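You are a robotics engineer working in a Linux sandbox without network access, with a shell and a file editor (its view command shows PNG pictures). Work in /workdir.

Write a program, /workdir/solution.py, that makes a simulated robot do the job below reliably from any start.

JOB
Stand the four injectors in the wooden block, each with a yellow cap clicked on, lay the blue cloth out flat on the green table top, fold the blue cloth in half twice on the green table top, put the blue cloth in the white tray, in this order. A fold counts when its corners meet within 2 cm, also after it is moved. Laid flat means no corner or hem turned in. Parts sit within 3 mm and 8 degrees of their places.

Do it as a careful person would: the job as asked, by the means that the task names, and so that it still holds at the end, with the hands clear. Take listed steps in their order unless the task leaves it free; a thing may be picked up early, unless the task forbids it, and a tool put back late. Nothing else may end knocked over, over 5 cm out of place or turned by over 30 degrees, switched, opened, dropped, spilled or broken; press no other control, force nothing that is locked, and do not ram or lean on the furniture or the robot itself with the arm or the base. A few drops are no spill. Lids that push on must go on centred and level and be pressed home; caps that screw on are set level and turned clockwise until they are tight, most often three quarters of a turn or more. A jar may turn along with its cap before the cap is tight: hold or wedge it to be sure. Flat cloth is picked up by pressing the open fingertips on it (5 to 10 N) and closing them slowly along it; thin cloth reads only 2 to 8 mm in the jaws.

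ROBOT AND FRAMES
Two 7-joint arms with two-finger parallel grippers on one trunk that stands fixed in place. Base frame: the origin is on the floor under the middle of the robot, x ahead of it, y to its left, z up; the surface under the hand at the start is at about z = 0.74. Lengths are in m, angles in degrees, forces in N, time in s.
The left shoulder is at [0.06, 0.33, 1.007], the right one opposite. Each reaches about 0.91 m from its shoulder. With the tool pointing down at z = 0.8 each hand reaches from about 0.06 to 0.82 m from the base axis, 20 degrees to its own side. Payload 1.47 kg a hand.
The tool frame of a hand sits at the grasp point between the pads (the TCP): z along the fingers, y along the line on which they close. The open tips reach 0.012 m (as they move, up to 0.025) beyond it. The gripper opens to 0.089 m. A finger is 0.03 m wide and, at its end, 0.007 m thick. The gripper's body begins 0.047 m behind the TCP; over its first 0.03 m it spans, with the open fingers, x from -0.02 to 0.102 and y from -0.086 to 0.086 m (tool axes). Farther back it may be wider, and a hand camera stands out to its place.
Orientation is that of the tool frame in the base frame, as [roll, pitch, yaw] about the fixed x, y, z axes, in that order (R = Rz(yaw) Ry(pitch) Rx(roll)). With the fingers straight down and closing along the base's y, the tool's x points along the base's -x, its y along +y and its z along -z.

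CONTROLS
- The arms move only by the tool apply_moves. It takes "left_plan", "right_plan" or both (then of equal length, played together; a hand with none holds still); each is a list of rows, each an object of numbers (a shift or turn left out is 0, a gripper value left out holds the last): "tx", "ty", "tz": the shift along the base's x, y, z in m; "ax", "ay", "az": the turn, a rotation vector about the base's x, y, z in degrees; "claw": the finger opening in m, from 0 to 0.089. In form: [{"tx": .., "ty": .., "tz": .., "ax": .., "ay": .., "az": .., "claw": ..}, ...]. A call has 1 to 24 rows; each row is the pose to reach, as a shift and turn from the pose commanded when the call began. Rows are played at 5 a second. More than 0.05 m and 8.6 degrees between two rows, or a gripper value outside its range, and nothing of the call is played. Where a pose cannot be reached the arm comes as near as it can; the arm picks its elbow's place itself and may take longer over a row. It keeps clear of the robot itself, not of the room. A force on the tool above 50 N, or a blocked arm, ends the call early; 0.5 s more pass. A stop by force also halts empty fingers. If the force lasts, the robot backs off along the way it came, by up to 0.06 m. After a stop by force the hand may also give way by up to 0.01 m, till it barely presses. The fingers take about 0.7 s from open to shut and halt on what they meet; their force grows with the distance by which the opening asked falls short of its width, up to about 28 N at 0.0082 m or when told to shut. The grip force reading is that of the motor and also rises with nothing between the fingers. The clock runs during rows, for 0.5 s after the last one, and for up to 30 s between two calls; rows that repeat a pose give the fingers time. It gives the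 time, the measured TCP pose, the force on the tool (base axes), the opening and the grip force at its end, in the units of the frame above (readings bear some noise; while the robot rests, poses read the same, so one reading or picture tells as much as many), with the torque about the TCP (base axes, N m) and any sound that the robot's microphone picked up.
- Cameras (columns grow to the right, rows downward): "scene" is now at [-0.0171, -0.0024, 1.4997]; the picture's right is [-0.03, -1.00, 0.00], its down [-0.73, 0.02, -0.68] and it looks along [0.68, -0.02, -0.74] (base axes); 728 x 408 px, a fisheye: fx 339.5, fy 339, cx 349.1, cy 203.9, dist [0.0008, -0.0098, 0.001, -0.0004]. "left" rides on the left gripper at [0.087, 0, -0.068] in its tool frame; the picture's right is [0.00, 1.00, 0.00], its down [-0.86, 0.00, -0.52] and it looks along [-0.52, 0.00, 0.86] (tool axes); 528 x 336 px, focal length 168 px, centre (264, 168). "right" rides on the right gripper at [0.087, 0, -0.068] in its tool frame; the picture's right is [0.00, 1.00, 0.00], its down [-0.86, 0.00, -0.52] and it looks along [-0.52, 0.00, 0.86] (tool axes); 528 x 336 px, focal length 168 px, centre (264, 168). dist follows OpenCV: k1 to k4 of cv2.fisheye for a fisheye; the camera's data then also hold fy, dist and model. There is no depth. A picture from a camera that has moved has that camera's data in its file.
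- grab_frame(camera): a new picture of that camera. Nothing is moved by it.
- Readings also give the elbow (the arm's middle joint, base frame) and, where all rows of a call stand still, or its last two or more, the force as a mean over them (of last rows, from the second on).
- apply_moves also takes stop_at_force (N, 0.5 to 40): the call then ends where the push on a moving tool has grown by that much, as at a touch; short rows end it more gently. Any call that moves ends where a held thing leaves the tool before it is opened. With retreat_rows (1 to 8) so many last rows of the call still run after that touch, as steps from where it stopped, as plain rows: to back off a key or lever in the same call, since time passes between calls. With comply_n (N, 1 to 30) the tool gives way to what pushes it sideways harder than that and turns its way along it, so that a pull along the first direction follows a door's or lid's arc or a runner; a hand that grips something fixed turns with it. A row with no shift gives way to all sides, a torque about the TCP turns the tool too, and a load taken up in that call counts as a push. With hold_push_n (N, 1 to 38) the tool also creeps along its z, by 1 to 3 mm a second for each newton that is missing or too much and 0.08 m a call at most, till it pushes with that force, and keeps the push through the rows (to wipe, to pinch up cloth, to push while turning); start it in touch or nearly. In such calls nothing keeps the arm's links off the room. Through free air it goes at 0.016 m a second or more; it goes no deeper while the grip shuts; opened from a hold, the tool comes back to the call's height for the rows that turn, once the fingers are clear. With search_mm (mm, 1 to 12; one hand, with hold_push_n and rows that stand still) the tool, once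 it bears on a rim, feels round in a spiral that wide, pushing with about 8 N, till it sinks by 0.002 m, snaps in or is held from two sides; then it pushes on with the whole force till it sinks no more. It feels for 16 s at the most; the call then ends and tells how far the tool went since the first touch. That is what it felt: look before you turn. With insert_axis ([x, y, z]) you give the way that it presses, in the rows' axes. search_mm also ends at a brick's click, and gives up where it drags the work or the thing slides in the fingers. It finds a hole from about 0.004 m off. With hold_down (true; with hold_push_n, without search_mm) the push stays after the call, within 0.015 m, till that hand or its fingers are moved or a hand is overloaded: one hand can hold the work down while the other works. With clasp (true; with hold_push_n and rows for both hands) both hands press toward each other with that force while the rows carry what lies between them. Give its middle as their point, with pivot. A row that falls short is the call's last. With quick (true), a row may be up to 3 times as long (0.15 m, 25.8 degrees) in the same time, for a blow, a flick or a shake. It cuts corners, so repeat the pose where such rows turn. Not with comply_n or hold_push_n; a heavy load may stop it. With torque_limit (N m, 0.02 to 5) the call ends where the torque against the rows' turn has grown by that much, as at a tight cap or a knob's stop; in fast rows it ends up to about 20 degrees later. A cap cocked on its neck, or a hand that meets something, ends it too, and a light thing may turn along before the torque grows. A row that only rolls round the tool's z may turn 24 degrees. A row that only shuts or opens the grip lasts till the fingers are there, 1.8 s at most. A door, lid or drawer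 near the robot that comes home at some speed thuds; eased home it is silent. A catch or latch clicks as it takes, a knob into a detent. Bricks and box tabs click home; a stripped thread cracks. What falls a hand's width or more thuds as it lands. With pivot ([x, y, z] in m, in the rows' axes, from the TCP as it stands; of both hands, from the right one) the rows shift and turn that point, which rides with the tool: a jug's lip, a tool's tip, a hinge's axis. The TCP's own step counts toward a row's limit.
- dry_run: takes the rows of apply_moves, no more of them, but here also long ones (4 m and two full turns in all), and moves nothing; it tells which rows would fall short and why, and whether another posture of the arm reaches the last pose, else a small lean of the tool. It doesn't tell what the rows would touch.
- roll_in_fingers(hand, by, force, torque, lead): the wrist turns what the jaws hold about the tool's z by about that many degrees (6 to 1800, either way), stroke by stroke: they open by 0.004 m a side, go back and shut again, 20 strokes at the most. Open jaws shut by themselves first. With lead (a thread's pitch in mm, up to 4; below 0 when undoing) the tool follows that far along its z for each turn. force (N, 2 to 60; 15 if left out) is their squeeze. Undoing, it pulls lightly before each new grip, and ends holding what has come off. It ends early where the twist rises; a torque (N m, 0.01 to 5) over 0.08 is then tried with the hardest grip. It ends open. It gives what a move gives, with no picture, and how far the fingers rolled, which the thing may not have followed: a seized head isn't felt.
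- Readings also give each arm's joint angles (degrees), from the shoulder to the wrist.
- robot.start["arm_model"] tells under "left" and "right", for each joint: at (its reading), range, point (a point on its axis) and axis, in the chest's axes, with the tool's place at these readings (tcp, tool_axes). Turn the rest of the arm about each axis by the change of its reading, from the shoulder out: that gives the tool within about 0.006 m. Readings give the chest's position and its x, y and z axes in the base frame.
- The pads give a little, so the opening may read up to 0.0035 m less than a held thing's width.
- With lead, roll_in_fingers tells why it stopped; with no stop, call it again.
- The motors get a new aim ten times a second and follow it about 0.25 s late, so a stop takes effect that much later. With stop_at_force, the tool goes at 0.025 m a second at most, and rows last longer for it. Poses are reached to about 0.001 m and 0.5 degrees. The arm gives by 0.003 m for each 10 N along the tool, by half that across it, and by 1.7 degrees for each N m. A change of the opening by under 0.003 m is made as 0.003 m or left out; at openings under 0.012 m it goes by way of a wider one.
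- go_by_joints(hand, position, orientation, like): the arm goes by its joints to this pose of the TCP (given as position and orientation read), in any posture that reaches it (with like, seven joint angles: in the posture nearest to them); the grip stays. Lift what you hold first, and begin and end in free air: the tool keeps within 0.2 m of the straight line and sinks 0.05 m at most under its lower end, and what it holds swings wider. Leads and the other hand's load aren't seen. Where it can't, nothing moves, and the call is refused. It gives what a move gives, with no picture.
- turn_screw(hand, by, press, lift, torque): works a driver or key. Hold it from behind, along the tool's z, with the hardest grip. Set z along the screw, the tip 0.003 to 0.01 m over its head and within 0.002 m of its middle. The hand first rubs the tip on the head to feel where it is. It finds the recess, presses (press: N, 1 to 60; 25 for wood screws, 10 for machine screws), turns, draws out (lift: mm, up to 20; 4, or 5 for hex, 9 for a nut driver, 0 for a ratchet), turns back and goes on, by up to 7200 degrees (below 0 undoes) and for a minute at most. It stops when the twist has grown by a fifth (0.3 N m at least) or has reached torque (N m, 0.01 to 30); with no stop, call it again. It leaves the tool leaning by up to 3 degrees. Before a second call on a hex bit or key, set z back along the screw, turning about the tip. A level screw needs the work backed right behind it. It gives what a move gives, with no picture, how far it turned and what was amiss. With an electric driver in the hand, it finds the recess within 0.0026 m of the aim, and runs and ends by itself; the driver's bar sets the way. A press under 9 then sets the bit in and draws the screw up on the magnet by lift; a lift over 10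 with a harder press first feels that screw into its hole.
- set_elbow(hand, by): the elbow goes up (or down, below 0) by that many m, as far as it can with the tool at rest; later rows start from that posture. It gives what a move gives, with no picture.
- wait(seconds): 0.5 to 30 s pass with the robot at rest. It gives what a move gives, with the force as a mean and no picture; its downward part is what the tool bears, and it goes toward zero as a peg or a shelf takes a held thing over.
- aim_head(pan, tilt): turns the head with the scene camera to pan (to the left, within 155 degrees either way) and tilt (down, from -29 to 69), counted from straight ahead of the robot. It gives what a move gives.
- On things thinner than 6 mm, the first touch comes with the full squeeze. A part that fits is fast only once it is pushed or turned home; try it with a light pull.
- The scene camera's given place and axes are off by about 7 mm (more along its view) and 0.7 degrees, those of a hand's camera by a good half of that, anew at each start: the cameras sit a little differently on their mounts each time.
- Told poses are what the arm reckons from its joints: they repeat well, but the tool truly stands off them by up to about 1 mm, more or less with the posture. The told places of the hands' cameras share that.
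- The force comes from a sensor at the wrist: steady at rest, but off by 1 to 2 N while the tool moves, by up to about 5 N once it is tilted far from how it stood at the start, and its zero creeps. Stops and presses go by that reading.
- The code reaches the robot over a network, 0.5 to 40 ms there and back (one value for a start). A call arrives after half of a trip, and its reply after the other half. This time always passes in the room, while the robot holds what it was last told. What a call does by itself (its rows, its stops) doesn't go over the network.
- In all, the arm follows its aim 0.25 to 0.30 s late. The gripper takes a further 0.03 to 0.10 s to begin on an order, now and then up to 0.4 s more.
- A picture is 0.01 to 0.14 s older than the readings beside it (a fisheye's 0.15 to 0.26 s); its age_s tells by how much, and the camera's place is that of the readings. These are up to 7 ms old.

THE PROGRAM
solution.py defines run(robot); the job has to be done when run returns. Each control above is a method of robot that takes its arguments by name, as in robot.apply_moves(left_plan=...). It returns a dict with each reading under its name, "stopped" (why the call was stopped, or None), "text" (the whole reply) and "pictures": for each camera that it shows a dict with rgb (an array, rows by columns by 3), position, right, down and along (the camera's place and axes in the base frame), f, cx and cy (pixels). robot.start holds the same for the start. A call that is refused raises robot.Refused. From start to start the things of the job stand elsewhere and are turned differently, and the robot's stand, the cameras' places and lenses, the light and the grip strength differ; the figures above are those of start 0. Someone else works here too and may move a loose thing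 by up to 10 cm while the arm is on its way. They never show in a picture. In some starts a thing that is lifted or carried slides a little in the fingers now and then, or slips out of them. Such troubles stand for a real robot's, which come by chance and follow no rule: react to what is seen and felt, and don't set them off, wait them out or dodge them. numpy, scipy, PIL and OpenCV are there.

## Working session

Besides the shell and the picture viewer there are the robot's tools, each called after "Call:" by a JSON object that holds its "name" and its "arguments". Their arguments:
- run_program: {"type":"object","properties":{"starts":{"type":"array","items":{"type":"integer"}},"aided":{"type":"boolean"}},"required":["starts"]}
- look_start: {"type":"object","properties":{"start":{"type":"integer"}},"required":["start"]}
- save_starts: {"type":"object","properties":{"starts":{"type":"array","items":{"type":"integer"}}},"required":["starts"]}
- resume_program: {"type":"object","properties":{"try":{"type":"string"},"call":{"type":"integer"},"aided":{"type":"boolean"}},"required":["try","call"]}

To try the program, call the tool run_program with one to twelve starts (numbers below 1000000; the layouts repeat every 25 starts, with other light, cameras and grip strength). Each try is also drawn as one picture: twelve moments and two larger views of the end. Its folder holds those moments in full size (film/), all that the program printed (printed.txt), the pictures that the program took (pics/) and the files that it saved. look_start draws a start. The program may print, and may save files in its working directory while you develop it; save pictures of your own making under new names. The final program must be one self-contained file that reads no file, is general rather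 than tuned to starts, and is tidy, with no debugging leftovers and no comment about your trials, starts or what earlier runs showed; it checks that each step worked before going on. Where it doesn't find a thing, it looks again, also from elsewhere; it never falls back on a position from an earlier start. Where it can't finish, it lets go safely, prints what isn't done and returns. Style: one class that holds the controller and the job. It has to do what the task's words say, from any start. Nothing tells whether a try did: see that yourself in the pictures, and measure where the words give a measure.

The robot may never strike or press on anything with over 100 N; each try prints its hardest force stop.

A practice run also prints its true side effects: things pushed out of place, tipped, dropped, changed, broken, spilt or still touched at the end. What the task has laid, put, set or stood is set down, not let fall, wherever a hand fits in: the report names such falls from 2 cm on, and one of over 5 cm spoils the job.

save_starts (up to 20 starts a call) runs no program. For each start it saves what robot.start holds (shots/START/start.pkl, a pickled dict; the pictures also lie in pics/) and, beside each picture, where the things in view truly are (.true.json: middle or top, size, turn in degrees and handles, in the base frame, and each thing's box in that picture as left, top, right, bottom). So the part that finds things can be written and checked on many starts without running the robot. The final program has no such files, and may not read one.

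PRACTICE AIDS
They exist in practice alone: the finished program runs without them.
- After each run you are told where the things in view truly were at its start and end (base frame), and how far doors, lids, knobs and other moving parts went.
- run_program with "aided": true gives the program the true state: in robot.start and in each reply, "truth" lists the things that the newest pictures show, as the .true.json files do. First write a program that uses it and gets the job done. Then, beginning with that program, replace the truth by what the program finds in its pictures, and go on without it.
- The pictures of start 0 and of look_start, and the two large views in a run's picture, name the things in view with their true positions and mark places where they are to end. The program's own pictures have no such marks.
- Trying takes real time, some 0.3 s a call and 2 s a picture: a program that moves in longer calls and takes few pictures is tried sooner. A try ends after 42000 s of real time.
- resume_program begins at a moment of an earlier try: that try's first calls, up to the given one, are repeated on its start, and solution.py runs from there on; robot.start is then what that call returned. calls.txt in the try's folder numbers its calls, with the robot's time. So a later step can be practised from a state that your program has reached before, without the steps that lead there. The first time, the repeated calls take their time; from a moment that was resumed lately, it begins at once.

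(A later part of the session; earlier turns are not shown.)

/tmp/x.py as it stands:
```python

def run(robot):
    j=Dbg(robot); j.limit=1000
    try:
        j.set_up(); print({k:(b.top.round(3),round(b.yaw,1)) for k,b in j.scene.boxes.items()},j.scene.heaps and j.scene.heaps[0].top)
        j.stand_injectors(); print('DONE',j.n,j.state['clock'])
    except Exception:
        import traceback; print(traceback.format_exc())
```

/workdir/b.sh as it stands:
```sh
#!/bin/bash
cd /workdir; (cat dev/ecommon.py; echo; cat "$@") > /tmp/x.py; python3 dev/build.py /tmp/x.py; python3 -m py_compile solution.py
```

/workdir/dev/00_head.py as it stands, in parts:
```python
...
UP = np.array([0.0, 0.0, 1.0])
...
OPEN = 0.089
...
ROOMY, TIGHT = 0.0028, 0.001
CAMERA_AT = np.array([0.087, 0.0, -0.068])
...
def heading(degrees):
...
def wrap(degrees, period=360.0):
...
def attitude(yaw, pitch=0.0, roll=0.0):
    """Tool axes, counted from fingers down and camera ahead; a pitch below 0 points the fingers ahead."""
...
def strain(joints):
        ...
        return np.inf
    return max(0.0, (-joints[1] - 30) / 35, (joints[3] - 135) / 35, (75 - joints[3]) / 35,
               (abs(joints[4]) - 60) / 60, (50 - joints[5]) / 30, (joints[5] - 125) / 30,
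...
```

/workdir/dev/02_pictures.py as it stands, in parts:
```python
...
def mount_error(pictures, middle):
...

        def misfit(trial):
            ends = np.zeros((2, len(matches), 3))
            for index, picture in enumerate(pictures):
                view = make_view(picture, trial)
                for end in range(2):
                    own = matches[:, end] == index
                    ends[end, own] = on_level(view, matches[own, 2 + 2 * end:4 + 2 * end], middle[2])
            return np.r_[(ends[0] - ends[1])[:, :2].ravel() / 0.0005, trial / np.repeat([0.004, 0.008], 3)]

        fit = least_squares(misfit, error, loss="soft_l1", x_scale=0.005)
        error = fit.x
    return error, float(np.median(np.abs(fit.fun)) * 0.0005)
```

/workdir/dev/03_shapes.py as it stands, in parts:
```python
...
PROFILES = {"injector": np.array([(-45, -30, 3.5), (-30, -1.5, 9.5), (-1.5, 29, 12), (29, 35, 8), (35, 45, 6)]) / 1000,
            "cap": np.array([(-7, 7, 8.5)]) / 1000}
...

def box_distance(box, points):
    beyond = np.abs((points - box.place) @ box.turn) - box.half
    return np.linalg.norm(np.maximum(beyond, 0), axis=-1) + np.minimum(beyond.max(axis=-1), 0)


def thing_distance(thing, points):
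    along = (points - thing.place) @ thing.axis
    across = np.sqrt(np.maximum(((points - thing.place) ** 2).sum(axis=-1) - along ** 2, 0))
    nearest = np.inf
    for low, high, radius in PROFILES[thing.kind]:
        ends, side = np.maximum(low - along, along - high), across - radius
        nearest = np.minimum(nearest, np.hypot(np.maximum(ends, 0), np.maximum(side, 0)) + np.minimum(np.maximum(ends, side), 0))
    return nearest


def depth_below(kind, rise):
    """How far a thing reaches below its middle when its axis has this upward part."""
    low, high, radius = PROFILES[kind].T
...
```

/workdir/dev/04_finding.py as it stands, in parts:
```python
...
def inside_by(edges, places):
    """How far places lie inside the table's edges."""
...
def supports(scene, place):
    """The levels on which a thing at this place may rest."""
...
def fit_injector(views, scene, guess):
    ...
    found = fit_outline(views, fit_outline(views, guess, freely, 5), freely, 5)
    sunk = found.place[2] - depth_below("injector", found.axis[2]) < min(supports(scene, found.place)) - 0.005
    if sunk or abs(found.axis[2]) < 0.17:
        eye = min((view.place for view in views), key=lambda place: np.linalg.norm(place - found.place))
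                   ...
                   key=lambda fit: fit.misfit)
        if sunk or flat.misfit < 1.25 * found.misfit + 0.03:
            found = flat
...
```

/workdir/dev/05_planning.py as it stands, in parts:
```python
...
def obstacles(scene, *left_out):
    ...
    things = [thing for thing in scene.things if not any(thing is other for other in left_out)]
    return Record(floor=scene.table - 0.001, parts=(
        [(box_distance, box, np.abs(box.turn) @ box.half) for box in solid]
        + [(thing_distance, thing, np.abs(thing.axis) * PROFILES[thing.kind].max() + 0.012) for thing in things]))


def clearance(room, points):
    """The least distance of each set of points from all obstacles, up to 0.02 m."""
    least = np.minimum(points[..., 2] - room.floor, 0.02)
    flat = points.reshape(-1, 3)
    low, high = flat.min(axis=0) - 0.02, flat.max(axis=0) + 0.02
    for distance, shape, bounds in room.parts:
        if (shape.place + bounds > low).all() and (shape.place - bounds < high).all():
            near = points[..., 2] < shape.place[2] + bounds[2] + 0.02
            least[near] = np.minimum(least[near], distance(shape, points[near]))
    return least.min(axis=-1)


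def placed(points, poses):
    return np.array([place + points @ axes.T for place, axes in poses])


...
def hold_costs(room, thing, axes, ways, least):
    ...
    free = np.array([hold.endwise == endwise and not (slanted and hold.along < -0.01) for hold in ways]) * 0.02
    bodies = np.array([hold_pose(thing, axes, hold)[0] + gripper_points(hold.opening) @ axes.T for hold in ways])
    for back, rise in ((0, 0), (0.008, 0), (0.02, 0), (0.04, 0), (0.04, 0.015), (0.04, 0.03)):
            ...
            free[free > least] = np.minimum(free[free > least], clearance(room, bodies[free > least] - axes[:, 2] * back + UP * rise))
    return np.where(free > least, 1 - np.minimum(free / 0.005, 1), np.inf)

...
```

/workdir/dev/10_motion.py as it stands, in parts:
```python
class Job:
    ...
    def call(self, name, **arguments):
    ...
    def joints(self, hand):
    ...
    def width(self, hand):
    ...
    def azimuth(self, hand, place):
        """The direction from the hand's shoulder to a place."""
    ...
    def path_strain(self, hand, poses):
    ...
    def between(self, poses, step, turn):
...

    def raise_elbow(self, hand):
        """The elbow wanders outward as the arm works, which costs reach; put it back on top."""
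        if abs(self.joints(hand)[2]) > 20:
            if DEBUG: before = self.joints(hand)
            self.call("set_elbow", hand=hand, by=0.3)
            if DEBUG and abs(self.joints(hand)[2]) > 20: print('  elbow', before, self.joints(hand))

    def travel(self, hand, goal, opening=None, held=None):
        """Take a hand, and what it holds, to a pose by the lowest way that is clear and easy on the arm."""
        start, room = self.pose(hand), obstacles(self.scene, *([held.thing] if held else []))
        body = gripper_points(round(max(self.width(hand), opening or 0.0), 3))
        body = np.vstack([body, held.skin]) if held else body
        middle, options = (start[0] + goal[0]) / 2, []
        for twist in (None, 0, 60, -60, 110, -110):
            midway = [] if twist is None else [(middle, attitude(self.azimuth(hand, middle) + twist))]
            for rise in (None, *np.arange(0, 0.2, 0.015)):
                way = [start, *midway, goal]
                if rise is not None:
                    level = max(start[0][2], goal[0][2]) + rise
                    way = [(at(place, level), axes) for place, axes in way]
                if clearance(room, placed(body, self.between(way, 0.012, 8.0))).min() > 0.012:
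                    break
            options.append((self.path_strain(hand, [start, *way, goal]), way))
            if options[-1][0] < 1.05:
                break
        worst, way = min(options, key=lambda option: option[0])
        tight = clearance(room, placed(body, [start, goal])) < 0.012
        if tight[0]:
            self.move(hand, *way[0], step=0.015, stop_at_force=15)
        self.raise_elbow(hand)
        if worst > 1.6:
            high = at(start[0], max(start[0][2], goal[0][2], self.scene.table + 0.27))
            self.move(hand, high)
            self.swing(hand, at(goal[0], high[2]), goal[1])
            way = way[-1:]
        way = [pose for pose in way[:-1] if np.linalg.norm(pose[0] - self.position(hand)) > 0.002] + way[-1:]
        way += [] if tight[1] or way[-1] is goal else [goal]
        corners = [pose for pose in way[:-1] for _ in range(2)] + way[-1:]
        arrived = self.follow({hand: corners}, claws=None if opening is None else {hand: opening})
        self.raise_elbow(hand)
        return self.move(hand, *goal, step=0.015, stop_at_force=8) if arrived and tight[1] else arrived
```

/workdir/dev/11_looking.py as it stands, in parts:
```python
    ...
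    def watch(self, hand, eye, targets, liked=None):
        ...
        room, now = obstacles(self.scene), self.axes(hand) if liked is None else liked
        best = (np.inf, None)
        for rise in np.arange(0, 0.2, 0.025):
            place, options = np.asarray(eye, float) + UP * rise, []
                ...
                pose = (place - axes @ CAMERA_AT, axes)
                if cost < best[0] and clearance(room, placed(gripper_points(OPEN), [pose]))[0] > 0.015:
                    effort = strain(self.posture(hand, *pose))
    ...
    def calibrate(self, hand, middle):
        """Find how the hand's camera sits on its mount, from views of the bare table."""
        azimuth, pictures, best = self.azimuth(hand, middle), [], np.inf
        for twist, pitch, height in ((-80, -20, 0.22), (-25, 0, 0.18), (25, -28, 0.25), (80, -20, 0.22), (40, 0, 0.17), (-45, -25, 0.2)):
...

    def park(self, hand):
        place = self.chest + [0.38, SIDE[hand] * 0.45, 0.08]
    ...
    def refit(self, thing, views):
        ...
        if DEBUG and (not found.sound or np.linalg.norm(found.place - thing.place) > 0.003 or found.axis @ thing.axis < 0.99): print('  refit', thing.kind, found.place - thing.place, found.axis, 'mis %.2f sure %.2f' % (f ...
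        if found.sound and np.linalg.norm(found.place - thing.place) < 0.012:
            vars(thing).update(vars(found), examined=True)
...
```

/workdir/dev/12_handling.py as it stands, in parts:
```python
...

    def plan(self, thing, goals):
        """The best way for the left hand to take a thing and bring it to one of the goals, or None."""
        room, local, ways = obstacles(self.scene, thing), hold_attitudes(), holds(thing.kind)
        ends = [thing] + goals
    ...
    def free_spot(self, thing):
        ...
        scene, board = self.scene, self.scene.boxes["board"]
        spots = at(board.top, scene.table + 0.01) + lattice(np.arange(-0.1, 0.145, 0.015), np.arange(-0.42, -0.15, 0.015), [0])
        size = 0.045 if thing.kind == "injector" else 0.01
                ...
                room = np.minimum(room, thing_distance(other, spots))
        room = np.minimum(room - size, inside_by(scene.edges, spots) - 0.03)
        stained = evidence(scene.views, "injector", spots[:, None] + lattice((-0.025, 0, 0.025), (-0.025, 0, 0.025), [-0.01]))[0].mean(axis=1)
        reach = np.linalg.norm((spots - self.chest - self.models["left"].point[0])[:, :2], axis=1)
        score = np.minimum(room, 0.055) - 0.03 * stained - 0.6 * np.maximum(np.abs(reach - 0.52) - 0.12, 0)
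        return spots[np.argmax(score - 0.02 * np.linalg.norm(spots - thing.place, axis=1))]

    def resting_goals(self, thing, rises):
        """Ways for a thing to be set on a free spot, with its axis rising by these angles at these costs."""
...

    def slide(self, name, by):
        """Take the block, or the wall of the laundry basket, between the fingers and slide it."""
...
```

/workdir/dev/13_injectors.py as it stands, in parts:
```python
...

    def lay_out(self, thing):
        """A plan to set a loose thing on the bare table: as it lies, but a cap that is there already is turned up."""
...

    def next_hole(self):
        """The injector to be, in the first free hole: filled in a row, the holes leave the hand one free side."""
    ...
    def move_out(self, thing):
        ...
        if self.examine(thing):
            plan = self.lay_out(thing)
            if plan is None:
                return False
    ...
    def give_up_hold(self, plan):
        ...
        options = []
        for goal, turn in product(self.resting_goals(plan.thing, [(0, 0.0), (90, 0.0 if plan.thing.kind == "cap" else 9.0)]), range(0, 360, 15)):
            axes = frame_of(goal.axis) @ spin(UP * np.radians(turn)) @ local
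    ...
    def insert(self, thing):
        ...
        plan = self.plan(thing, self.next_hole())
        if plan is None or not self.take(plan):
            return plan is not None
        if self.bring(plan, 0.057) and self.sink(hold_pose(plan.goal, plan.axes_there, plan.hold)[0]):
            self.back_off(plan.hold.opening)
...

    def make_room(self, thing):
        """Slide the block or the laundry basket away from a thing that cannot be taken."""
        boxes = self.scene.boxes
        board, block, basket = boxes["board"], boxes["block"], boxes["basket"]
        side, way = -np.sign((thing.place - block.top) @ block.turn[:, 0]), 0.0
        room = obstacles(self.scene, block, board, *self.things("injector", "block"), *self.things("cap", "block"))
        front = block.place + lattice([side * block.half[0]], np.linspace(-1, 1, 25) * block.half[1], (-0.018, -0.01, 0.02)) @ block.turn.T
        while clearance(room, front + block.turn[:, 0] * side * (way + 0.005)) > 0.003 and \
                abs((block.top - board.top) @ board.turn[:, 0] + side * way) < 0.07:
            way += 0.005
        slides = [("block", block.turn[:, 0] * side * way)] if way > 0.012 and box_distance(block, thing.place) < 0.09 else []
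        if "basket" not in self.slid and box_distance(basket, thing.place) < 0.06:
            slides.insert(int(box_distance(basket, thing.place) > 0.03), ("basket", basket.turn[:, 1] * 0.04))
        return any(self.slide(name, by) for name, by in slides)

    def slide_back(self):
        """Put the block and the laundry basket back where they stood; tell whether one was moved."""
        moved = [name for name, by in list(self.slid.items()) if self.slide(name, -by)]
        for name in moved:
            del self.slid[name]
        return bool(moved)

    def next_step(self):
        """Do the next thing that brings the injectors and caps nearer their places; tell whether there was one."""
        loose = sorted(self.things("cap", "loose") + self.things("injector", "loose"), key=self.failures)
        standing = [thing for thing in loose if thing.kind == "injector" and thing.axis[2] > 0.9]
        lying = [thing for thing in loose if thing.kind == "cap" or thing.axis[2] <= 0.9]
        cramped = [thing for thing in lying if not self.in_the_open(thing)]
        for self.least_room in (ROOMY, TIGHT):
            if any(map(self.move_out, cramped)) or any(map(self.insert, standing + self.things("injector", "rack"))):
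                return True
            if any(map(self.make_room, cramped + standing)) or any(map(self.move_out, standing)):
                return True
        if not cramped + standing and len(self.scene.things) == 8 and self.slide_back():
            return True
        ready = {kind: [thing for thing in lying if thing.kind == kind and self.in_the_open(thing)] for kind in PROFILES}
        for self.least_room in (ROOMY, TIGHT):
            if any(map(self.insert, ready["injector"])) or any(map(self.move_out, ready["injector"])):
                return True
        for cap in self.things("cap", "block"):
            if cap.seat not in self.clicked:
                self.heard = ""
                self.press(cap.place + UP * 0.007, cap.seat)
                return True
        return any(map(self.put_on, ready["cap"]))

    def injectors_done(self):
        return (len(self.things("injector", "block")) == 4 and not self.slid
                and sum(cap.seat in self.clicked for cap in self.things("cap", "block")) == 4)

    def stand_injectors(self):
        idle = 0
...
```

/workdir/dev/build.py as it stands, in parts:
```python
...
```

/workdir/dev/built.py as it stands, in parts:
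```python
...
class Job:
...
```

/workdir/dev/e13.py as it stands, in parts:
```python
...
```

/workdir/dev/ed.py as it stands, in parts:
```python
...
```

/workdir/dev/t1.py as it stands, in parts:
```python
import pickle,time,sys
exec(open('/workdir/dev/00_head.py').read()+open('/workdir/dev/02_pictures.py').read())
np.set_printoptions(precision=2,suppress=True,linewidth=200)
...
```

View /workdir/pics/m.png

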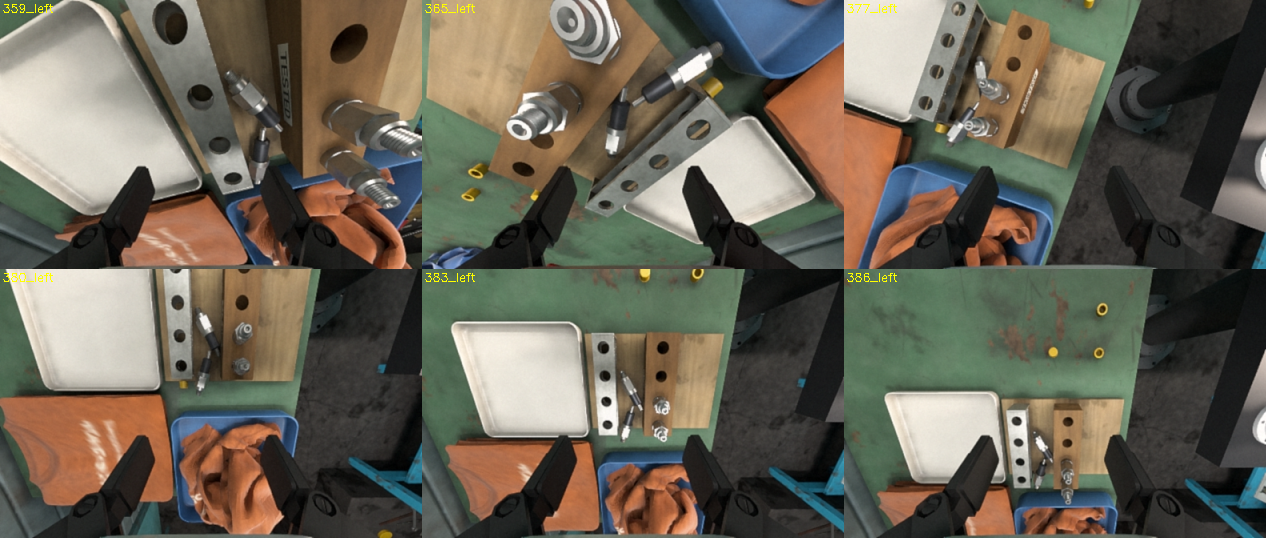

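```bash
cd /workdir && cat >> dev/off.py <<'EOF'
def pic(run,n):
    f=glob.glob('/workdir/runs/%s/pics/%03d_*.json'%(run,n))[0]; p=json.load(open(f)); p['rgb']=cv2.imread(f[:-4]+'png')[...,::-1]; return p
def nums(run,cam='left'): return sorted(int(f.split('/')[-1].split('_')[0]) for f in glob.glob('/workdir/runs/%s/pics/*_%s.png'%(run,cam)))
def state(run,n):
    j=Job(R); vars(j).update(pickle.load(open('/workdir/runs/%s/st%d.pkl'%(run,n),'rb'))); j.scene.views=[]; return j
def tile(ims,cols,sc=1,name='/workdir/pics/m.png'):
    ims=[np.clip(i if i.ndim==3 else np.dstack([i]*3),0,255).astype(np.uint8) for i in ims]
    ims=[cv2.resize(i,None,fx=sc,fy=sc,interpolation=cv2.INTER_CUBIC if sc>1 else cv2.INTER_AREA) for i in ims]
    H=max(i.shape[0] for i in ims);W=max(i.shape[1] for i in ims)
    ims=[np.pad(i,((0,H-i.shape[0]),(0,W-i.shape[1]),(0,0))) for i in ims]
    while len(ims)%cols: ims.append(ims[0]*0)
    cv2.imwrite(name,np.vstack([np.hstack(ims[i:i+cols]) for i in range(0,len(ims),cols)])[...,::-1])
EOF
cat > /tmp/t.py <<'EOF'
exec(open('/workdir/dev/off.py').read())
run='028_start60'; j=state(run,68); ns=nums(run); print(ns[:10])
P=[pic(run,n) for n in ns[2:6]]
P=[dict(p,rgb=make_view(p,np.zeros(6),j.gains['left']).rgb) for p in P]
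mid=at(j.scene.boxes['block'].top+[0.03,-0.33,0],0.74)
for sel in ([0,1,2,3],[1,2,3],[0,2,3],[0,1,3],[0,1,2]):
    print(sel,mount_error([P[i] for i in sel],mid))
V=[make_view(p,np.zeros(6)) for p in P]; m=table_matches(V,mid); print(np.unique(m[:,:2],axis=0,return_counts=True))
tile([from_above(v,level_grid(mid,0.17,0.001))[0]*1.5 for v in V],4,0.8)
print([ (p.get('age_s'),np.round(p['position'],3)) for p in P])
EOF
python3 /tmp/t.py; sed -n '24,44p' runs/028_start60/calls.txt | tr '\n' ';'
```

```text
[0, 7, 40, 43, 47, 50, 55, 59, 64, 68]
[0, 1, 2, 3] (array([-0.003,  0.002,  0.006,  0.001,  0.019, -0.037]), 0.0004626930451011868)
[1, 2, 3] (array([-0.004,  0.003,  0.003,  0.005,  0.026, -0.033]), 0.0002903269858595889)
[0, 2, 3] (array([-0.002,  0.003,  0.002,  0.003,  0.026, -0.11 ]), 0.00022915524759600184)
[0, 1, 3] (array([-0.001,  0.002,  0.006,  0.004,  0.006, -0.003]), 0.0003089007011436995)
[0, 1, 2] (array([-0.002,  0.001,  0.005, -0.003,  0.014, -0.014]), 0.00033312694774591516)
(array([[0., 1.],
       [0., 2.],
       [0., 3.],
       [1., 2.],
       [1., 3.],
       [2., 3.]]), array([18, 28, 21, 25, 28, 23]))
[(0.043, array([ 0.445, -0.015,  0.959])), (0.027, array([ 0.483, -0.075,  0.92 ])), (0.024, array([0.434, 0.002, 0.99 ])), (0.041, array([0.459, 0.004, 0.959]))]
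24 30.0 s set_elbow;25 32.5 s apply_moves;26 33.4 s set_elbow;27 34.4 s wait;28 34.4 s grab_frame;29 35.7 s set_elbow;30 40.1 s apply_moves;31 44.4 s apply_moves;32 45.4 s wait;33 45.5 s grab_frame;34 48.0 s apply_moves;35 49.0 s wait;36 49.0 s grab_frame;37 51.6 s apply_moves;38 52.6 s wait;39 52.6 s grab_frame;40 55.2 s apply_moves;41 56.2 s wait;42 56.2 s grab_frame;43 59.5 s apply_moves;44 60.5 s set_elbow;
```

View /workdir/pics/m.png

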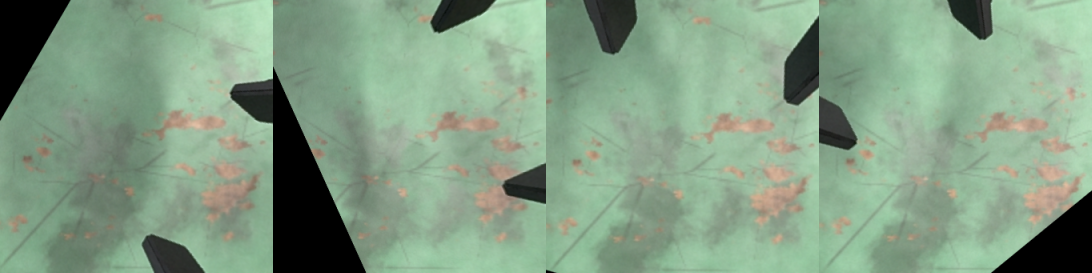

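```bash
cd /workdir && cat > /tmp/t.py <<'EOF'
exec(open('/workdir/dev/off.py').read())
for run,st in (('028_start60',68),('028_start53',65),('028_start62',72)):
  j=state(run,st); ns=nums(run)
  P=[pic(run,n) for n in ns[2:6]]
  P=[dict(p,rgb=make_view(p,np.zeros(6),j.gains['left']).rgb) for p in P]
  print(run,{k:v for k,v in P[0].items() if k in('f','cx','cy','dist','fy','model')},list(P[0]))
  mid=at(j.scene.boxes['block'].top+[0.03,-0.33,0],0.74)
  V=[make_view(p,np.zeros(6)) for p in P]; matches=table_matches(V,mid)
  for free in ([],[6],[7],[8],[9,10],[6,7,8]):
    idx=list(range(6))+free
    def misfit(t):
        x=np.zeros(11); x[idx]=t; ends=np.zeros((2,len(matches),3))
        for i,p in enumerate(P):
            v=make_view(dict(p,rgb=np.zeros((1,1,3))),x[:6]); v.f*=1+x[6]; v.centre=v.centre+x[9:11]*168
            for e in range(2):
                own=matches[:,e]==i; px=matches[own,2+2*e:4+2*e]; d=(px-v.centre)/v.f; px=v.centre+v.f*d*(1+x[8]*(d**2).sum(1,keepdims=True))
                ends[e,own]=on_level(v,px,0.74+x[7])
        misfit.r=(ends[0]-ends[1])[:,:2]
        return np.r_[misfit.r.ravel()/0.0005,x[:6]/np.repeat([0.004,0.008],3)]
    f=least_squares(misfit,np.zeros(len(idx)),loss='soft_l1',x_scale=0.005); print(free,f.x,'%.5f'%np.median(np.abs(misfit.r)))
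    if not free and st==68:
        for a,b in combinations(range(4),2):
            o=(matches[:,0]==a)&(matches[:,1]==b); print('   ',a,b,np.median(misfit.r[o],axis=0)*1000,misfit.r[o].std(0)*1000)
EOF
python3 /tmp/t.py
```

```text
028_start60 {'f': 167.5, 'cx': 264.0, 'cy': 168.0} ['position', 'right', 'down', 'along', 'f', 'cx', 'cy', 'age_s', 'rgb']
[] [-0.003  0.002  0.006  0.001  0.021 -0.033] 0.00043
    0 1 [ 0.209 -0.7  ] [0.324 0.263]
    0 2 [-0.682 -0.643] [0.542 0.403]
    0 3 [-0.046 -0.11 ] [0.572 0.38 ]
    1 2 [-0.641 -0.067] [0.306 0.273]
    1 3 [-0.268  0.516] [0.325 0.467]
    2 3 [0.356 0.534] [0.158 0.175]
[6] [-0.003 -0.001  0.008 -0.002  0.025 -0.052  0.057] 0.00030
[7] [-0.003  0.004  0.002  0.008  0.021 -0.042  0.002] 0.00026
[8] [-0.003  0.     0.01  -0.005  0.022 -0.039  0.031] 0.00037
[9, 10] [-0.005  0.     0.008  0.004  0.012 -0.029 -0.018 -0.01 ] 0.00030
[6, 7, 8] [-0.003  0.002  0.004  0.005  0.023 -0.049  0.04   0.001 -0.011] 0.00027
028_start53 {'f': 167.5, 'cx': 264.0, 'cy': 168.0} ['position', 'right', 'down', 'along', 'f', 'cx', 'cy', 'age_s', 'rgb']
[] [ 0.003 -0.004 -0.003  0.005  0.004  0.002] 0.00021
[6] [ 0.003 -0.004 -0.003  0.006  0.003  0.005 -0.014] 0.00019
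[7] [ 0.003 -0.005 -0.001  0.003  0.003  0.004 -0.001] 0.00015
[8] [ 0.003 -0.004 -0.005  0.007  0.003  0.004 -0.015] 0.00018
[9, 10] [ 0.002 -0.004 -0.003  0.002  0.003  0.004 -0.001  0.006] 0.00020
[6, 7, 8] [ 0.003 -0.006 -0.002  0.002  0.003  0.004  0.013 -0.001 -0.01 ] 0.00014
028_start62 {'f': 167.5, 'cx': 264.0, 'cy': 168.0} ['position', 'right', 'down', 'along', 'f', 'cx', 'cy', 'age_s', 'rgb']
[] [ 0.     0.004  0.     0.003 -0.    -0.005] 0.00011
[6] [ 0.     0.004  0.     0.003 -0.    -0.005 -0.   ] 0.00011
[7] [ 0.     0.004  0.001  0.003 -0.    -0.005 -0.   ] 0.00010
[8] [ 0.     0.004  0.     0.003 -0.    -0.005  0.   ] 0.00011
[9, 10] [ 0.     0.004  0.001  0.003 -0.001 -0.004 -0.002  0.   ] 0.00010
[6, 7, 8] [ 0.     0.003  0.002  0.001 -0.    -0.006  0.01  -0.001  0.001] 0.00010
```

```bash
cd /workdir && cat > /tmp/p.py <<'EOF'
exec(open('/workdir/dev/ed.py').read())
cut('10_motion.py','    def raise_elbow',None,'''    def raise_elbow(self, hand):
        """The elbow sags outward as the arm works, which costs reach; put it back on top."""
        if abs(np.prod(np.sin(np.radians(self.joints(hand)[1:3])))) > 0.35:
            self.call("set_elbow", hand=hand, by=0.3)

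    def route(self, room, body, poses, low):
        """A path raised to pass over all that lies below it: on one level, or low, with the lie of the land."""
        steps = self.between(poses, 0.012, 7.0)
        places, heights = np.array([place for place, _ in steps]), np.zeros(len(steps))
        ends = places[[0, -1], 2]
        points = placed(body, [(at(place, 0), axes) for place, axes in steps])
        for level in np.arange(ends.min() + 0.25, ends.min() - 0.001, -0.01):
            unknown = heights == 0
            if unknown.any():
                heights[unknown] = np.where(clearance(room, points[unknown] + UP * level) < 0.012, level + 0.01, 0)
        heights = ndimage.maximum_filter1d(np.maximum(heights, ends.min()), 3)
        heights[[0, -1]] = np.maximum(heights[[0, -1]], ends)
        if not low:
            return [(at(place, heights.max()), axes) for place, axes in poses]
        order = np.arange(len(steps))
        heights = (heights - 0.012 * np.abs(order[:, None] - order)).max(axis=1)
        return [(at(place, height), axes) for (place, axes), height in zip(steps, heights)]

    def travel(self, hand, goal, opening=None, held=None):
        """Take a hand to a pose by a way that is clear and easy on the arm; what it holds goes low and slowly."""
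        start, room = self.pose(hand), obstacles(self.scene, *([held.thing] if held else []))
        widths = np.linspace(self.width(hand), self.width(hand) if opening is None else opening, 3)
        body = np.vstack([gripper_points(width) for width in set(widths.round(3))] + ([held.skin] if held else []))
        middle, options = (start[0] + goal[0]) / 2, []
        for twist in (None, 0, 60, -60, 110, -110):
            midway = [] if twist is None else [(middle, attitude(self.azimuth(hand, middle) + twist))]
            way = self.route(room, body, [start, *midway, goal], held)
            options.append((self.path_strain(hand, [start, *way, goal]), way))
            if options[-1][0] < 1.05:
                break
        worst, way = min(options, key=lambda option: option[0])
        tight = clearance(room, placed(body, [start, goal])) < 0.012
        if tight[0]:
            self.move(hand, *way[0], step=0.015, stop_at_force=15)
        self.raise_elbow(hand)
        if worst > 1.6:
            high = at(start[0], max(start[0][2], goal[0][2], self.scene.table + 0.27))
            self.move(hand, high)
            self.swing(hand, at(goal[0], high[2]), goal[1])
            way = way[-1:]
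        way = way if held else [pose for pose in way for _ in range(2)]
        arrived = self.follow({hand: way + ([] if tight[1] else [goal])}, step=0.018 if held else 0.04,
                              claws=None if opening is None else {hand: opening})
        self.raise_elbow(hand)
        return self.move(hand, *goal, step=0.015, stop_at_force=8) if arrived and tight[1] else arrived
''')
sub('00_head.py','(joints[3] - 135) / 35','(joints[3] - 130) / 30')
# calibration
cut('02_pictures.py','        def misfit(trial):',None,'''        def misfit(trial):
            ends = np.zeros((2, len(matches), 3))
            for index, (picture, shift) in enumerate(zip(pictures, trial[6:].reshape(-1, 3))):
                view = make_view(dict(picture, rgb=0, position=picture["position"] + shift), trial[:6])
                for end in range(2):
                    own = matches[:, end] == index
                    ends[end, own] = on_level(view, matches[own, 2 + 2 * end:4 + 2 * end], middle[2])
            gaps = (ends[0] - ends[1])[:, :2].ravel() / 0.0005
            return np.r_[gaps / (1 + gaps ** 2) ** 0.25, trial / spreads]

        spreads = np.repeat([0.004, 0.006, 0.0004], [3, 3, 3 * len(pictures)])
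        fit = least_squares(misfit, np.r_[error, np.zeros(3 * len(pictures))], x_scale=spreads)
        error = fit.x[:6]
    return error, float(np.median(np.abs(fit.fun)) * 0.0005)

''')
cut('11_looking.py','        azimuth, pictures, best = self.azimuth(hand, middle)','    def park(','''        azimuth, pictures = self.azimuth(hand, middle), []
        for twist, pitch, eye in ((-80, -20, (0.07, 0.0, 0.22)), (-45, -28, (-0.05, -0.04, 0.21)), (-25, 0, (0.04, -0.06, 0.18)),
                                  (25, -28, (-0.04, 0.05, 0.25)), (40, 0, (0.08, 0.02, 0.19)), (80, -20, (-0.02, -0.05, 0.22))):
            axes = attitude(azimuth + twist, pitch)
            self.travel(hand, (middle + eye - axes @ CAMERA_AT, axes), OPEN)
            view = self.view(hand)
            pictures.append(dict(view.picture, rgb=view.rgb))
        self.mounts[hand], residual = mount_error(pictures, middle)
        if DEBUG: print('cal', hand, self.mounts[hand], residual)

''')
# perception
sub('04_finding.py','''    sunk = found.place[2] - depth_below("injector", found.axis[2]) < min(supports(scene, found.place)) - 0.005
    if sunk or abs(found.axis[2]) < 0.17:''','''    gaps = found.place[2] - depth_below("injector", found.axis[2]) - np.array(supports(scene, found.place))
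    propped = min(box_distance(box, skin_of(found)).min() for box in scene.boxes.values()) < 0.01
    unreal = gaps.max() < -0.005 or gaps.min() > 0.005 and not propped
    if unreal or abs(found.axis[2]) < 0.17:''')
sub('04_finding.py','if sunk or flat.misfit','if unreal or flat.misfit')
sub('11_looking.py','np.linalg.norm(found.place - thing.place) < 0.012:','np.linalg.norm(found.place - thing.place) < 0.03:')
sub('11_looking.py','clearance(room, placed(gripper_points(OPEN), [pose]))[0] > 0.015','clearance(room, placed(body, [pose]))[0] > 0.015')
sub('11_looking.py','''        best = (np.inf, None)
        for rise''','''        best, body = (np.inf, None), np.vstack([gripper_points(width) for width in (0.0, 0.045, OPEN)])
        for rise''')
# handling
sub('12_handling.py','def plan(self, thing, goals):','def plan(self, thing, goals, scene=None):')
sub('12_handling.py','room, local, ways = obstacles(self.scene, thing)','room, local, ways = obstacles(scene or self.scene, thing)')
sub('12_handling.py','np.arange(-0.1, 0.145, 0.015), np.arange(-0.42, -0.15, 0.015)','np.arange(-0.09, 0.2, 0.015), np.arange(-0.405, -0.15, 0.015)')
sub('12_handling.py','''        room = np.minimum(room - size, inside_by(scene.edges, spots) - 0.03)
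''','''        room = room - size - 0.3 * np.maximum(0.15 - inside_by(scene.edges, spots), 0)
''')
sub('12_handling.py','''score = np.minimum(room, 0.055) - 0.03''','''score = np.minimum(room, 0.045) - 0.2 * np.maximum(0.15 - inside_by(scene.edges, spots), 0) - 0.03''')
sub('12_handling.py','''        room = room - size - 0.3 * np.maximum(0.15 - inside_by(scene.edges, spots), 0)
''','''        brink = np.maximum(0.16 - inside_by(scene.edges, spots), 0)
''')
sub('12_handling.py','''score = np.minimum(room, 0.045) - 0.2 * np.maximum(0.15 - inside_by(scene.edges, spots), 0) - 0.03''','''score = np.minimum(room - size, 0.04) - 0.25 * brink - 0.03''')
cut('13_injectors.py','    def lay_out(','    def next_hole','''    def lay_out(self, thing, scene=None):
        """A plan to set a loose thing on the bare table as it lies."""
        rise = 0 if thing.kind == "injector" or abs(thing.axis[2]) < 0.5 else 90 * np.sign(thing.axis[2])
        return self.plan(thing, self.resting_goals(thing, rise), scene)

    def turn_up(self, cap):
        """A plan to set a cap down so far turned that it tips from its top onto its side, or from there onto its rim."""
        if cap.kind == "cap" and cap.axis[2] < 0.5 and (cap.sure > 0.15 or self.in_the_open(cap)):
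            return self.plan(cap, self.resting_goals(cap, 70 if cap.axis[2] > -0.5 else -20))
        return None

    def can_wait(self, thing):
        """Whether a thing can still be taken where it lies when the block is full and all is back in its place."""
        scene = self.scene
        boxes = {name: make_box(box.top - self.slid.get(name, 0), box.yaw, 2 * box.half) for name, box in scene.boxes.items()}
        things = [other for other in scene.things if other.seat[0] == "loose"]
        things += [make_thing("injector", hole + UP * 0.005, UP) for hole in holes_of(boxes["block"])]
        self.least_room = ROOMY
        return self.in_the_open(thing) or self.lay_out(thing, Record(**{**vars(scene), "boxes": boxes, "things": things})) is not None

''')
sub('13_injectors.py','''            plan = self.lay_out(thing)
            if plan is None:''','''            plan = self.turn_up(thing) or self.lay_out(thing)
            if plan is None:''')
cut('12_handling.py','    def resting_goals','    def slide(','''    def resting_goals(self, thing, rise):
        """Ways for a thing to be set on a free spot with its axis rising by this angle; best it lies across the arm."""
        spot, goals = self.free_spot(thing), []
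        drops = (0.0003,) if thing.kind == "injector" else (0.0003, 0.003)
        for turn, drop in product(range(0, 360, 30) if abs(rise) < 90 else [0], drops):
            axis = heading(self.azimuth("left", spot) + turn) * np.cos(np.radians(rise)) + UP * np.sin(np.radians(rise))
            goals.append(make_thing(thing.kind, at(spot, self.scene.table + depth_below(thing.kind, axis[2]) + drop), axis))
            goals[-1].cost = 100 * drop + (0.6 * abs(abs(wrap(turn)) - 90) / 90 if abs(rise) < 45 else 0)
        return goals

''')
sub('13_injectors.py','''self.resting_goals(plan.thing, [(0, 0.0), (90, 0.0 if plan.thing.kind == "cap" else 9.0)])''','''self.resting_goals(plan.thing, 90 if plan.thing.kind == "cap" else 0)''')
sub('13_injectors.py','''        if plan is None or not self.take(plan):
            return plan is not None
        if self.bring(plan, 0.057)''','''        if plan is None or abs(plan.hold.along) > 0.027:
            return False
        if not self.take(plan):
            return True
        if self.bring(plan, 0.057)''')
cut('13_injectors.py','    def make_room(','    def slide_back','''    def make_room(self, thing):
        """Move a cap, the block or the laundry basket away from a thing that cannot be taken."""
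        boxes, caps = self.scene.boxes, [cap for cap in self.things("cap", "loose") if cap is not thing]
        board, block, basket = boxes["board"], boxes["block"], boxes["basket"]
        if any(self.move_out(cap) for cap in caps if thing_distance(thing, cap.place) < 0.045):
            return True
        away = -np.sign((thing.place - block.top) @ block.turn[:, 0]) * block.turn[:, 0]
        spare = 0.067 - (block.top - board.top) @ away
        if "basket" not in self.slid and box_distance(basket, thing.place) < (0.03 if spare > 0.015 else 0.07):
            if self.slide("basket", basket.turn[:, 1] * 0.04):
                return True
        if spare < 0.015 or box_distance(block, thing.place) > 0.09:
            return False
        sweep = make_box(block.top + away * spare / 2, block.yaw, 2 * block.half + [spare, 0, 0.012])
        if any(self.move_out(cap) for cap in caps if box_distance(sweep, cap.place) < 0.012):
            return True
        room = obstacles(self.scene, block, board, *self.things("injector", "block"), *self.things("cap", "block"))
        front = block.place + away * block.half[0] + lattice([0], np.linspace(-1, 1, 25) * block.half[1], (-0.018, -0.01, 0.02)) @ block.turn.T
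        way = 0.0
        while way < spare - 0.004 and clearance(room, front + away * (way + 0.005)) > 0.003:
            way += 0.005
        if way > 0.012 and self.slide("block", away * way):
            return True
        return "basket" not in self.slid and box_distance(basket, thing.place) < 0.07 and self.slide("basket", basket.turn[:, 1] * 0.04)

''')
cut('13_injectors.py','    def next_step(','    def injectors_done','''    def next_step(self):
        """Do the next thing that brings the injectors and caps nearer their places; tell whether there was one."""
        caps, injectors = (sorted(self.things(kind, "loose"), key=self.failures) for kind in ("cap", "injector"))
        standing = [thing for thing in injectors if thing.axis[2] > 0.9]
        lying = [thing for thing in injectors if thing.axis[2] <= 0.9]
        urgent = [thing for thing in lying + caps if not self.can_wait(thing)]
        if len(urgent) == 1 and urgent[0].kind == "injector" and self.insert(urgent[0]):
            return True
        for self.least_room in (ROOMY, TIGHT):
            if any(map(self.move_out, urgent)) or any(map(self.insert, standing + self.things("injector", "rack"))):
                return True
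            if any(map(self.make_room, urgent + standing)) or any(map(self.move_out, standing)):
                return True
        if not urgent + standing and len(self.scene.things) == 8 and self.slide_back():
            return True
        for self.least_room in (ROOMY, TIGHT):
            if any(map(self.insert, lying)) or any(map(self.move_out, lying)) or any(map(self.make_room, lying)):
                return True
        for cap in self.things("cap", "block"):
            if cap.seat not in self.clicked:
                self.heard = ""
                self.press(cap.place + UP * 0.007, cap.seat)
                return True
        for self.least_room in (ROOMY, TIGHT):
            if len(self.things("injector", "block")) == 4 and (any(map(self.put_on, caps)) or any(map(self.make_room, caps))):
                return True
        return False

''')
EOF
python3 /tmp/p.py; cat > /tmp/t.py <<'EOF'
exec(open('/workdir/dev/off.py').read())
for run,st in (('028_start60',68),('028_start53',65),('028_start62',72)):
  j=state(run,st); ns=nums(run)
  P=[pic(run,n) for n in ns[2:6]]
  P=[dict(p,rgb=make_view(p,np.zeros(6),j.gains['left']).rgb) for p in P]
  print(mount_error(P,at(j.scene.boxes['block'].top+[0.03,-0.33,0],0.74)),j.mounts['left'])
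evidence=lambda v,c,p:(np.zeros(p.shape[:-1]),0)
for run,st in (('028_start53',65),('028_start62',72),('028_start64',81),('028_start54',75)):
    j=state(run,st); b=j.scene.boxes['board'].top; t=time.time()
    print([(th.kind[0],((th.place-b)[:2]*1000).round().tolist(),j.can_wait(th)) for th in j.scene.things if th.seat[0]=='loose'],time.time()-t)
    th=j.things('injector','loose')[0]; print(j.free_spot(th)-b)
j=state('028_start62',664); th=j.things('injector','loose')[0]; p=j.plan(th,j.next_hole()); show(p)
place,axes=hold_pose(th,p.axes,p.hold); p.skin=(skin_of(th)-place)@axes; g=hold_pose(p.goal,p.axes_there,p.hold); t=time.time()
w=j.route(obstacles(j.scene,th),np.vstack([gripper_points(0.025),p.skin]),[(place+UP*0.025,axes),(g[0]+UP*0.057,g[1])],True); print(time.time()-t,np.array([x[0][2] for x in w]), j.path_strain('left',w))
EOF
python3 /tmp/t.py
```

```text
(array([-0.   ,  0.003,  0.003,  0.004,  0.005, -0.005]), 0.00014423539165087088) [-0.003  0.002  0.006  0.002  0.019 -0.038]
(array([ 0.002, -0.005, -0.002,  0.002,  0.006,  0.001]), 7.1699112642087e-05) [ 0.002 -0.005 -0.002  0.004  0.004  0.002]
(array([ 0.   ,  0.004,  0.001,  0.003, -0.001, -0.003]), 9.328765552314628e-05) [ 0.     0.004  0.     0.003 -0.    -0.006]
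[('i', [96.0, 107.0], True), ('i', [48.0, -135.0], True), ('i', [-76.0, 27.0], True), ('c', [-124.0, -73.0], True), ('c', [-150.0, -27.0], True), ('c', [-119.0, 32.0], True), ('c', [-145.0, 111.0], False)] 34.318065881729126
[ 0.    -0.225 -0.002]
[('i', [52.0, -61.0], True), ('i', [52.0, 72.0], False), ('i', [31.0, 22.0], False), ('c', [-120.0, -132.0], True), ('c', [-83.0, -57.0], True), ('c', [-99.0, 111.0], False), ('c', [-58.0, 84.0], True)] 29.739389181137085
[ 0.045 -0.225 -0.002]
[('i', [61.0, -0.0], False), ('i', [63.0, 56.0], False), ('i', [-80.0, 115.0], False), ('c', [-128.0, 29.0], True), ('c', [-95.0, -22.0], True), ('c', [-84.0, 46.0], True), ('c', [109.0, -23.0], False)] 36.29880499839783
[ 0.045 -0.225 -0.002]
[('i', [54.0, 85.0], False), ('i', [45.0, 13.0], False), ('c', [-93.0, -135.0], True), ('c', [-121.0, -130.0], True), ('c', [-93.0, 70.0], True), ('c', [98.0, 108.0], False)] 13.324086904525757
[ 0.06  -0.225 -0.002]
('c2.4', '(-130,-40,0)', '(-60,50,0)', array([0.406, 0.345, 0.804]), array([0., 0., 1.]), {'endwise': 0, 'along': 0.019, 'local': array([0.   , 0.   , 0.022]), 'width': 0.025, 'opening': 0.039, 'cost': 0.5})
0.04781818389892578 [0.794 0.794 0.794 0.794 0.794 0.794 0.804 0.804 0.814 0.824 0.834 0.834 0.834 0.834 0.822 0.814 0.824 0.824 0.824 0.824 0.832 0.844 0.844 0.844 0.844 0.848 0.86  0.872 0.884 0.894 0.894 0.894 0.894
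 0.894 0.894 0.894 0.894 0.894 0.894] 0.32327422817781093
```

```bash
cd /workdir && cat > /tmp/t.py <<'EOF'
exec(open('/workdir/dev/off.py').read())
evidence=lambda v,c,p:(np.zeros(p.shape[:-1]),0)
import cProfile,pstats
j=state('028_start62',72)
cProfile.run("print([j.can_wait(th) for th in j.scene.things if th.seat[0]=='loose'])",'/tmp/prof'); pstats.Stats('/tmp/prof').sort_stats('cumtime').print_stats(14)
EOF
python3 /tmp/t.py | cut -c1-130 | grep -v '^$' | head -22
```

```text
[True, False, False, True, True, False, True]
Sun Jan  3 01:54:25 2027    /tmp/prof
         2633069 function calls in 32.963 seconds
   Ordered by: cumulative time
   List reduced from 165 to 14 due to restriction <14>
   ncalls  tottime  percall  cumtime  percall filename:lineno(function)
        1    0.000    0.000   32.963   32.963 {built-in method builtins.exec}
        1    0.000    0.000   32.963   32.963 <string>:1(<module>)
        7    0.001    0.000   32.963    4.709 <string>:1289(can_wait)
        7    0.001    0.000   32.960    4.709 <string>:1278(lay_out)
        7    0.308    0.044   32.950    4.707 <string>:1090(plan)
     1690    0.022    0.000   32.363    0.019 <string>:1101(judge)
     1690    2.269    0.001   31.198    0.018 <string>:698(hold_costs)
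     5617    5.013    0.001   28.402    0.005 <string>:653(clearance)
   366434   12.140    0.000   12.140    0.000 {method 'reduce' of 'numpy.ufunc' objects}
    16008    9.331    0.001   11.417    0.001 <string>:251(thing_distance)
    14038    1.560    0.000    6.818    0.000 <string>:246(box_distance)
    27941    0.016    0.000    5.941    0.000 {method 'max' of 'numpy.ndarray' objects}
    14029    0.011    0.000    2.443    0.000 {method 'min' of 'numpy.ndarray' objects}
```

```bash
cd /workdir && cat > /tmp/p.py <<'EOF'
exec(open('/workdir/dev/ed.py').read())
cut('05_planning.py','def clearance(','def placed(','''def clearance(room, points):
    """The least distance of each set of points from all obstacles, up to 0.02 m."""
    flat = points.reshape(-1, 3)
    least = np.minimum(flat[:, 2] - room.floor, 0.02)
    low_down = np.flatnonzero(flat[:, 2] < room.ceiling + 0.02)
    x, y, z = np.ascontiguousarray(flat[low_down].T)
    for distance, shape, bounds in room.parts:
        near = low_down[(z < shape.place[2] + bounds[2] + 0.02) & (np.abs(x - shape.place[0]) < bounds[0] + 0.02)
                        & (np.abs(y - shape.place[1]) < bounds[1] + 0.02)]
        if len(near):
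            least[near] = np.minimum(least[near], distance(shape, flat[near]))
    return least.reshape(points.shape[:-1]).min(axis=-1)


''')
sub('05_planning.py','''    return Record(floor=scene.table - 0.001, parts=(
        [(box_distance, box, np.abs(box.turn) @ box.half) for box in solid]
        + [(thing_distance, thing, np.abs(thing.axis) * PROFILES[thing.kind].max() + 0.012) for thing in things]))
''','''    parts = [(box_distance, box, np.abs(box.turn) @ box.half) for box in solid]
    parts += [(thing_distance, thing, np.abs(thing.axis) * PROFILES[thing.kind].max() + 0.012) for thing in things]
    return Record(floor=scene.table - 0.001, parts=parts,
                  ceiling=max((shape.place[2] + bounds[2] for _, shape, bounds in parts), default=scene.table))
''')
cut('03_shapes.py','def box_distance(','def depth_below','''def box_distance(box, points):
    x, y, z = np.moveaxis(np.abs((points - box.place) @ box.turn) - box.half, -1, 0)
    return np.sqrt(x.clip(0) ** 2 + y.clip(0) ** 2 + z.clip(0) ** 2) + np.minimum(np.maximum(np.maximum(x, y), z), 0)


def thing_distance(thing, points):
    offset = points - thing.place
    along = offset @ thing.axis
    across = np.sqrt(np.maximum(offset ** 2 @ np.ones(3) - along ** 2, 0))
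    nearest = np.inf
    for low, high, radius in PROFILES[thing.kind]:
        ends, side = np.maximum(low - along, along - high), across - radius
        nearest = np.minimum(nearest, np.sqrt(ends.clip(0) ** 2 + side.clip(0) ** 2) + np.minimum(np.maximum(ends, side), 0))
    return nearest


''')
cut('05_planning.py','    bodies = np.array([hold_pose','    return np.where(free > least','''    turned = {opening: gripper_points(opening) @ axes.T for opening in {hold.opening for hold in ways}}
    bodies = np.array([hold_pose(thing, axes, hold)[0] + turned[hold.opening] for hold in ways])
    for back, rise in ((0, 0), (0.008, 0), (0.02, 0), (0.04, 0), (0.04, 0.015), (0.04, 0.03)):
        open_ways = free > least
        if open_ways.any():
            free[open_ways] = np.minimum(free[open_ways], clearance(room, bodies[open_ways] + (UP * rise - axes[:, 2] * back)))
''')
EOF
python3 /tmp/p.py; python3 /tmp/t.py | cut -c1-130 | grep -v '^$' | head -16
```

```text
[True, False, False, True, True, False, True]
Sun Jan  3 02:28:55 2027    /tmp/prof
         2284187 function calls in 8.125 seconds
   Ordered by: cumulative time
   List reduced from 175 to 14 due to restriction <14>
   ncalls  tottime  percall  cumtime  percall filename:lineno(function)
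        1    0.000    0.000    8.125    8.125 {built-in method builtins.exec}
        1    0.000    0.000    8.125    8.125 <string>:1(<module>)
        7    0.001    0.000    8.124    1.161 <string>:1295(can_wait)
        7    0.001    0.000    8.121    1.160 <string>:1284(lay_out)
        7    0.296    0.042    8.110    1.159 <string>:1096(plan)
     1690    0.017    0.000    7.531    0.004 <string>:1107(judge)
     1690    1.308    0.001    6.400    0.004 <string>:702(hold_costs)
     5617    3.299    0.001    4.612    0.001 <string>:655(clearance)
      784    0.101    0.000    1.101    0.001 <string>:773(posture)
     4461    0.259    0.000    0.712    0.000 <string>:72(arm_chain)
```

```bash
cd /workdir && ./b.sh dev/e13.py && python3 -m pyflakes solution.py 2>/dev/null | head
```

```text
(no output)
```

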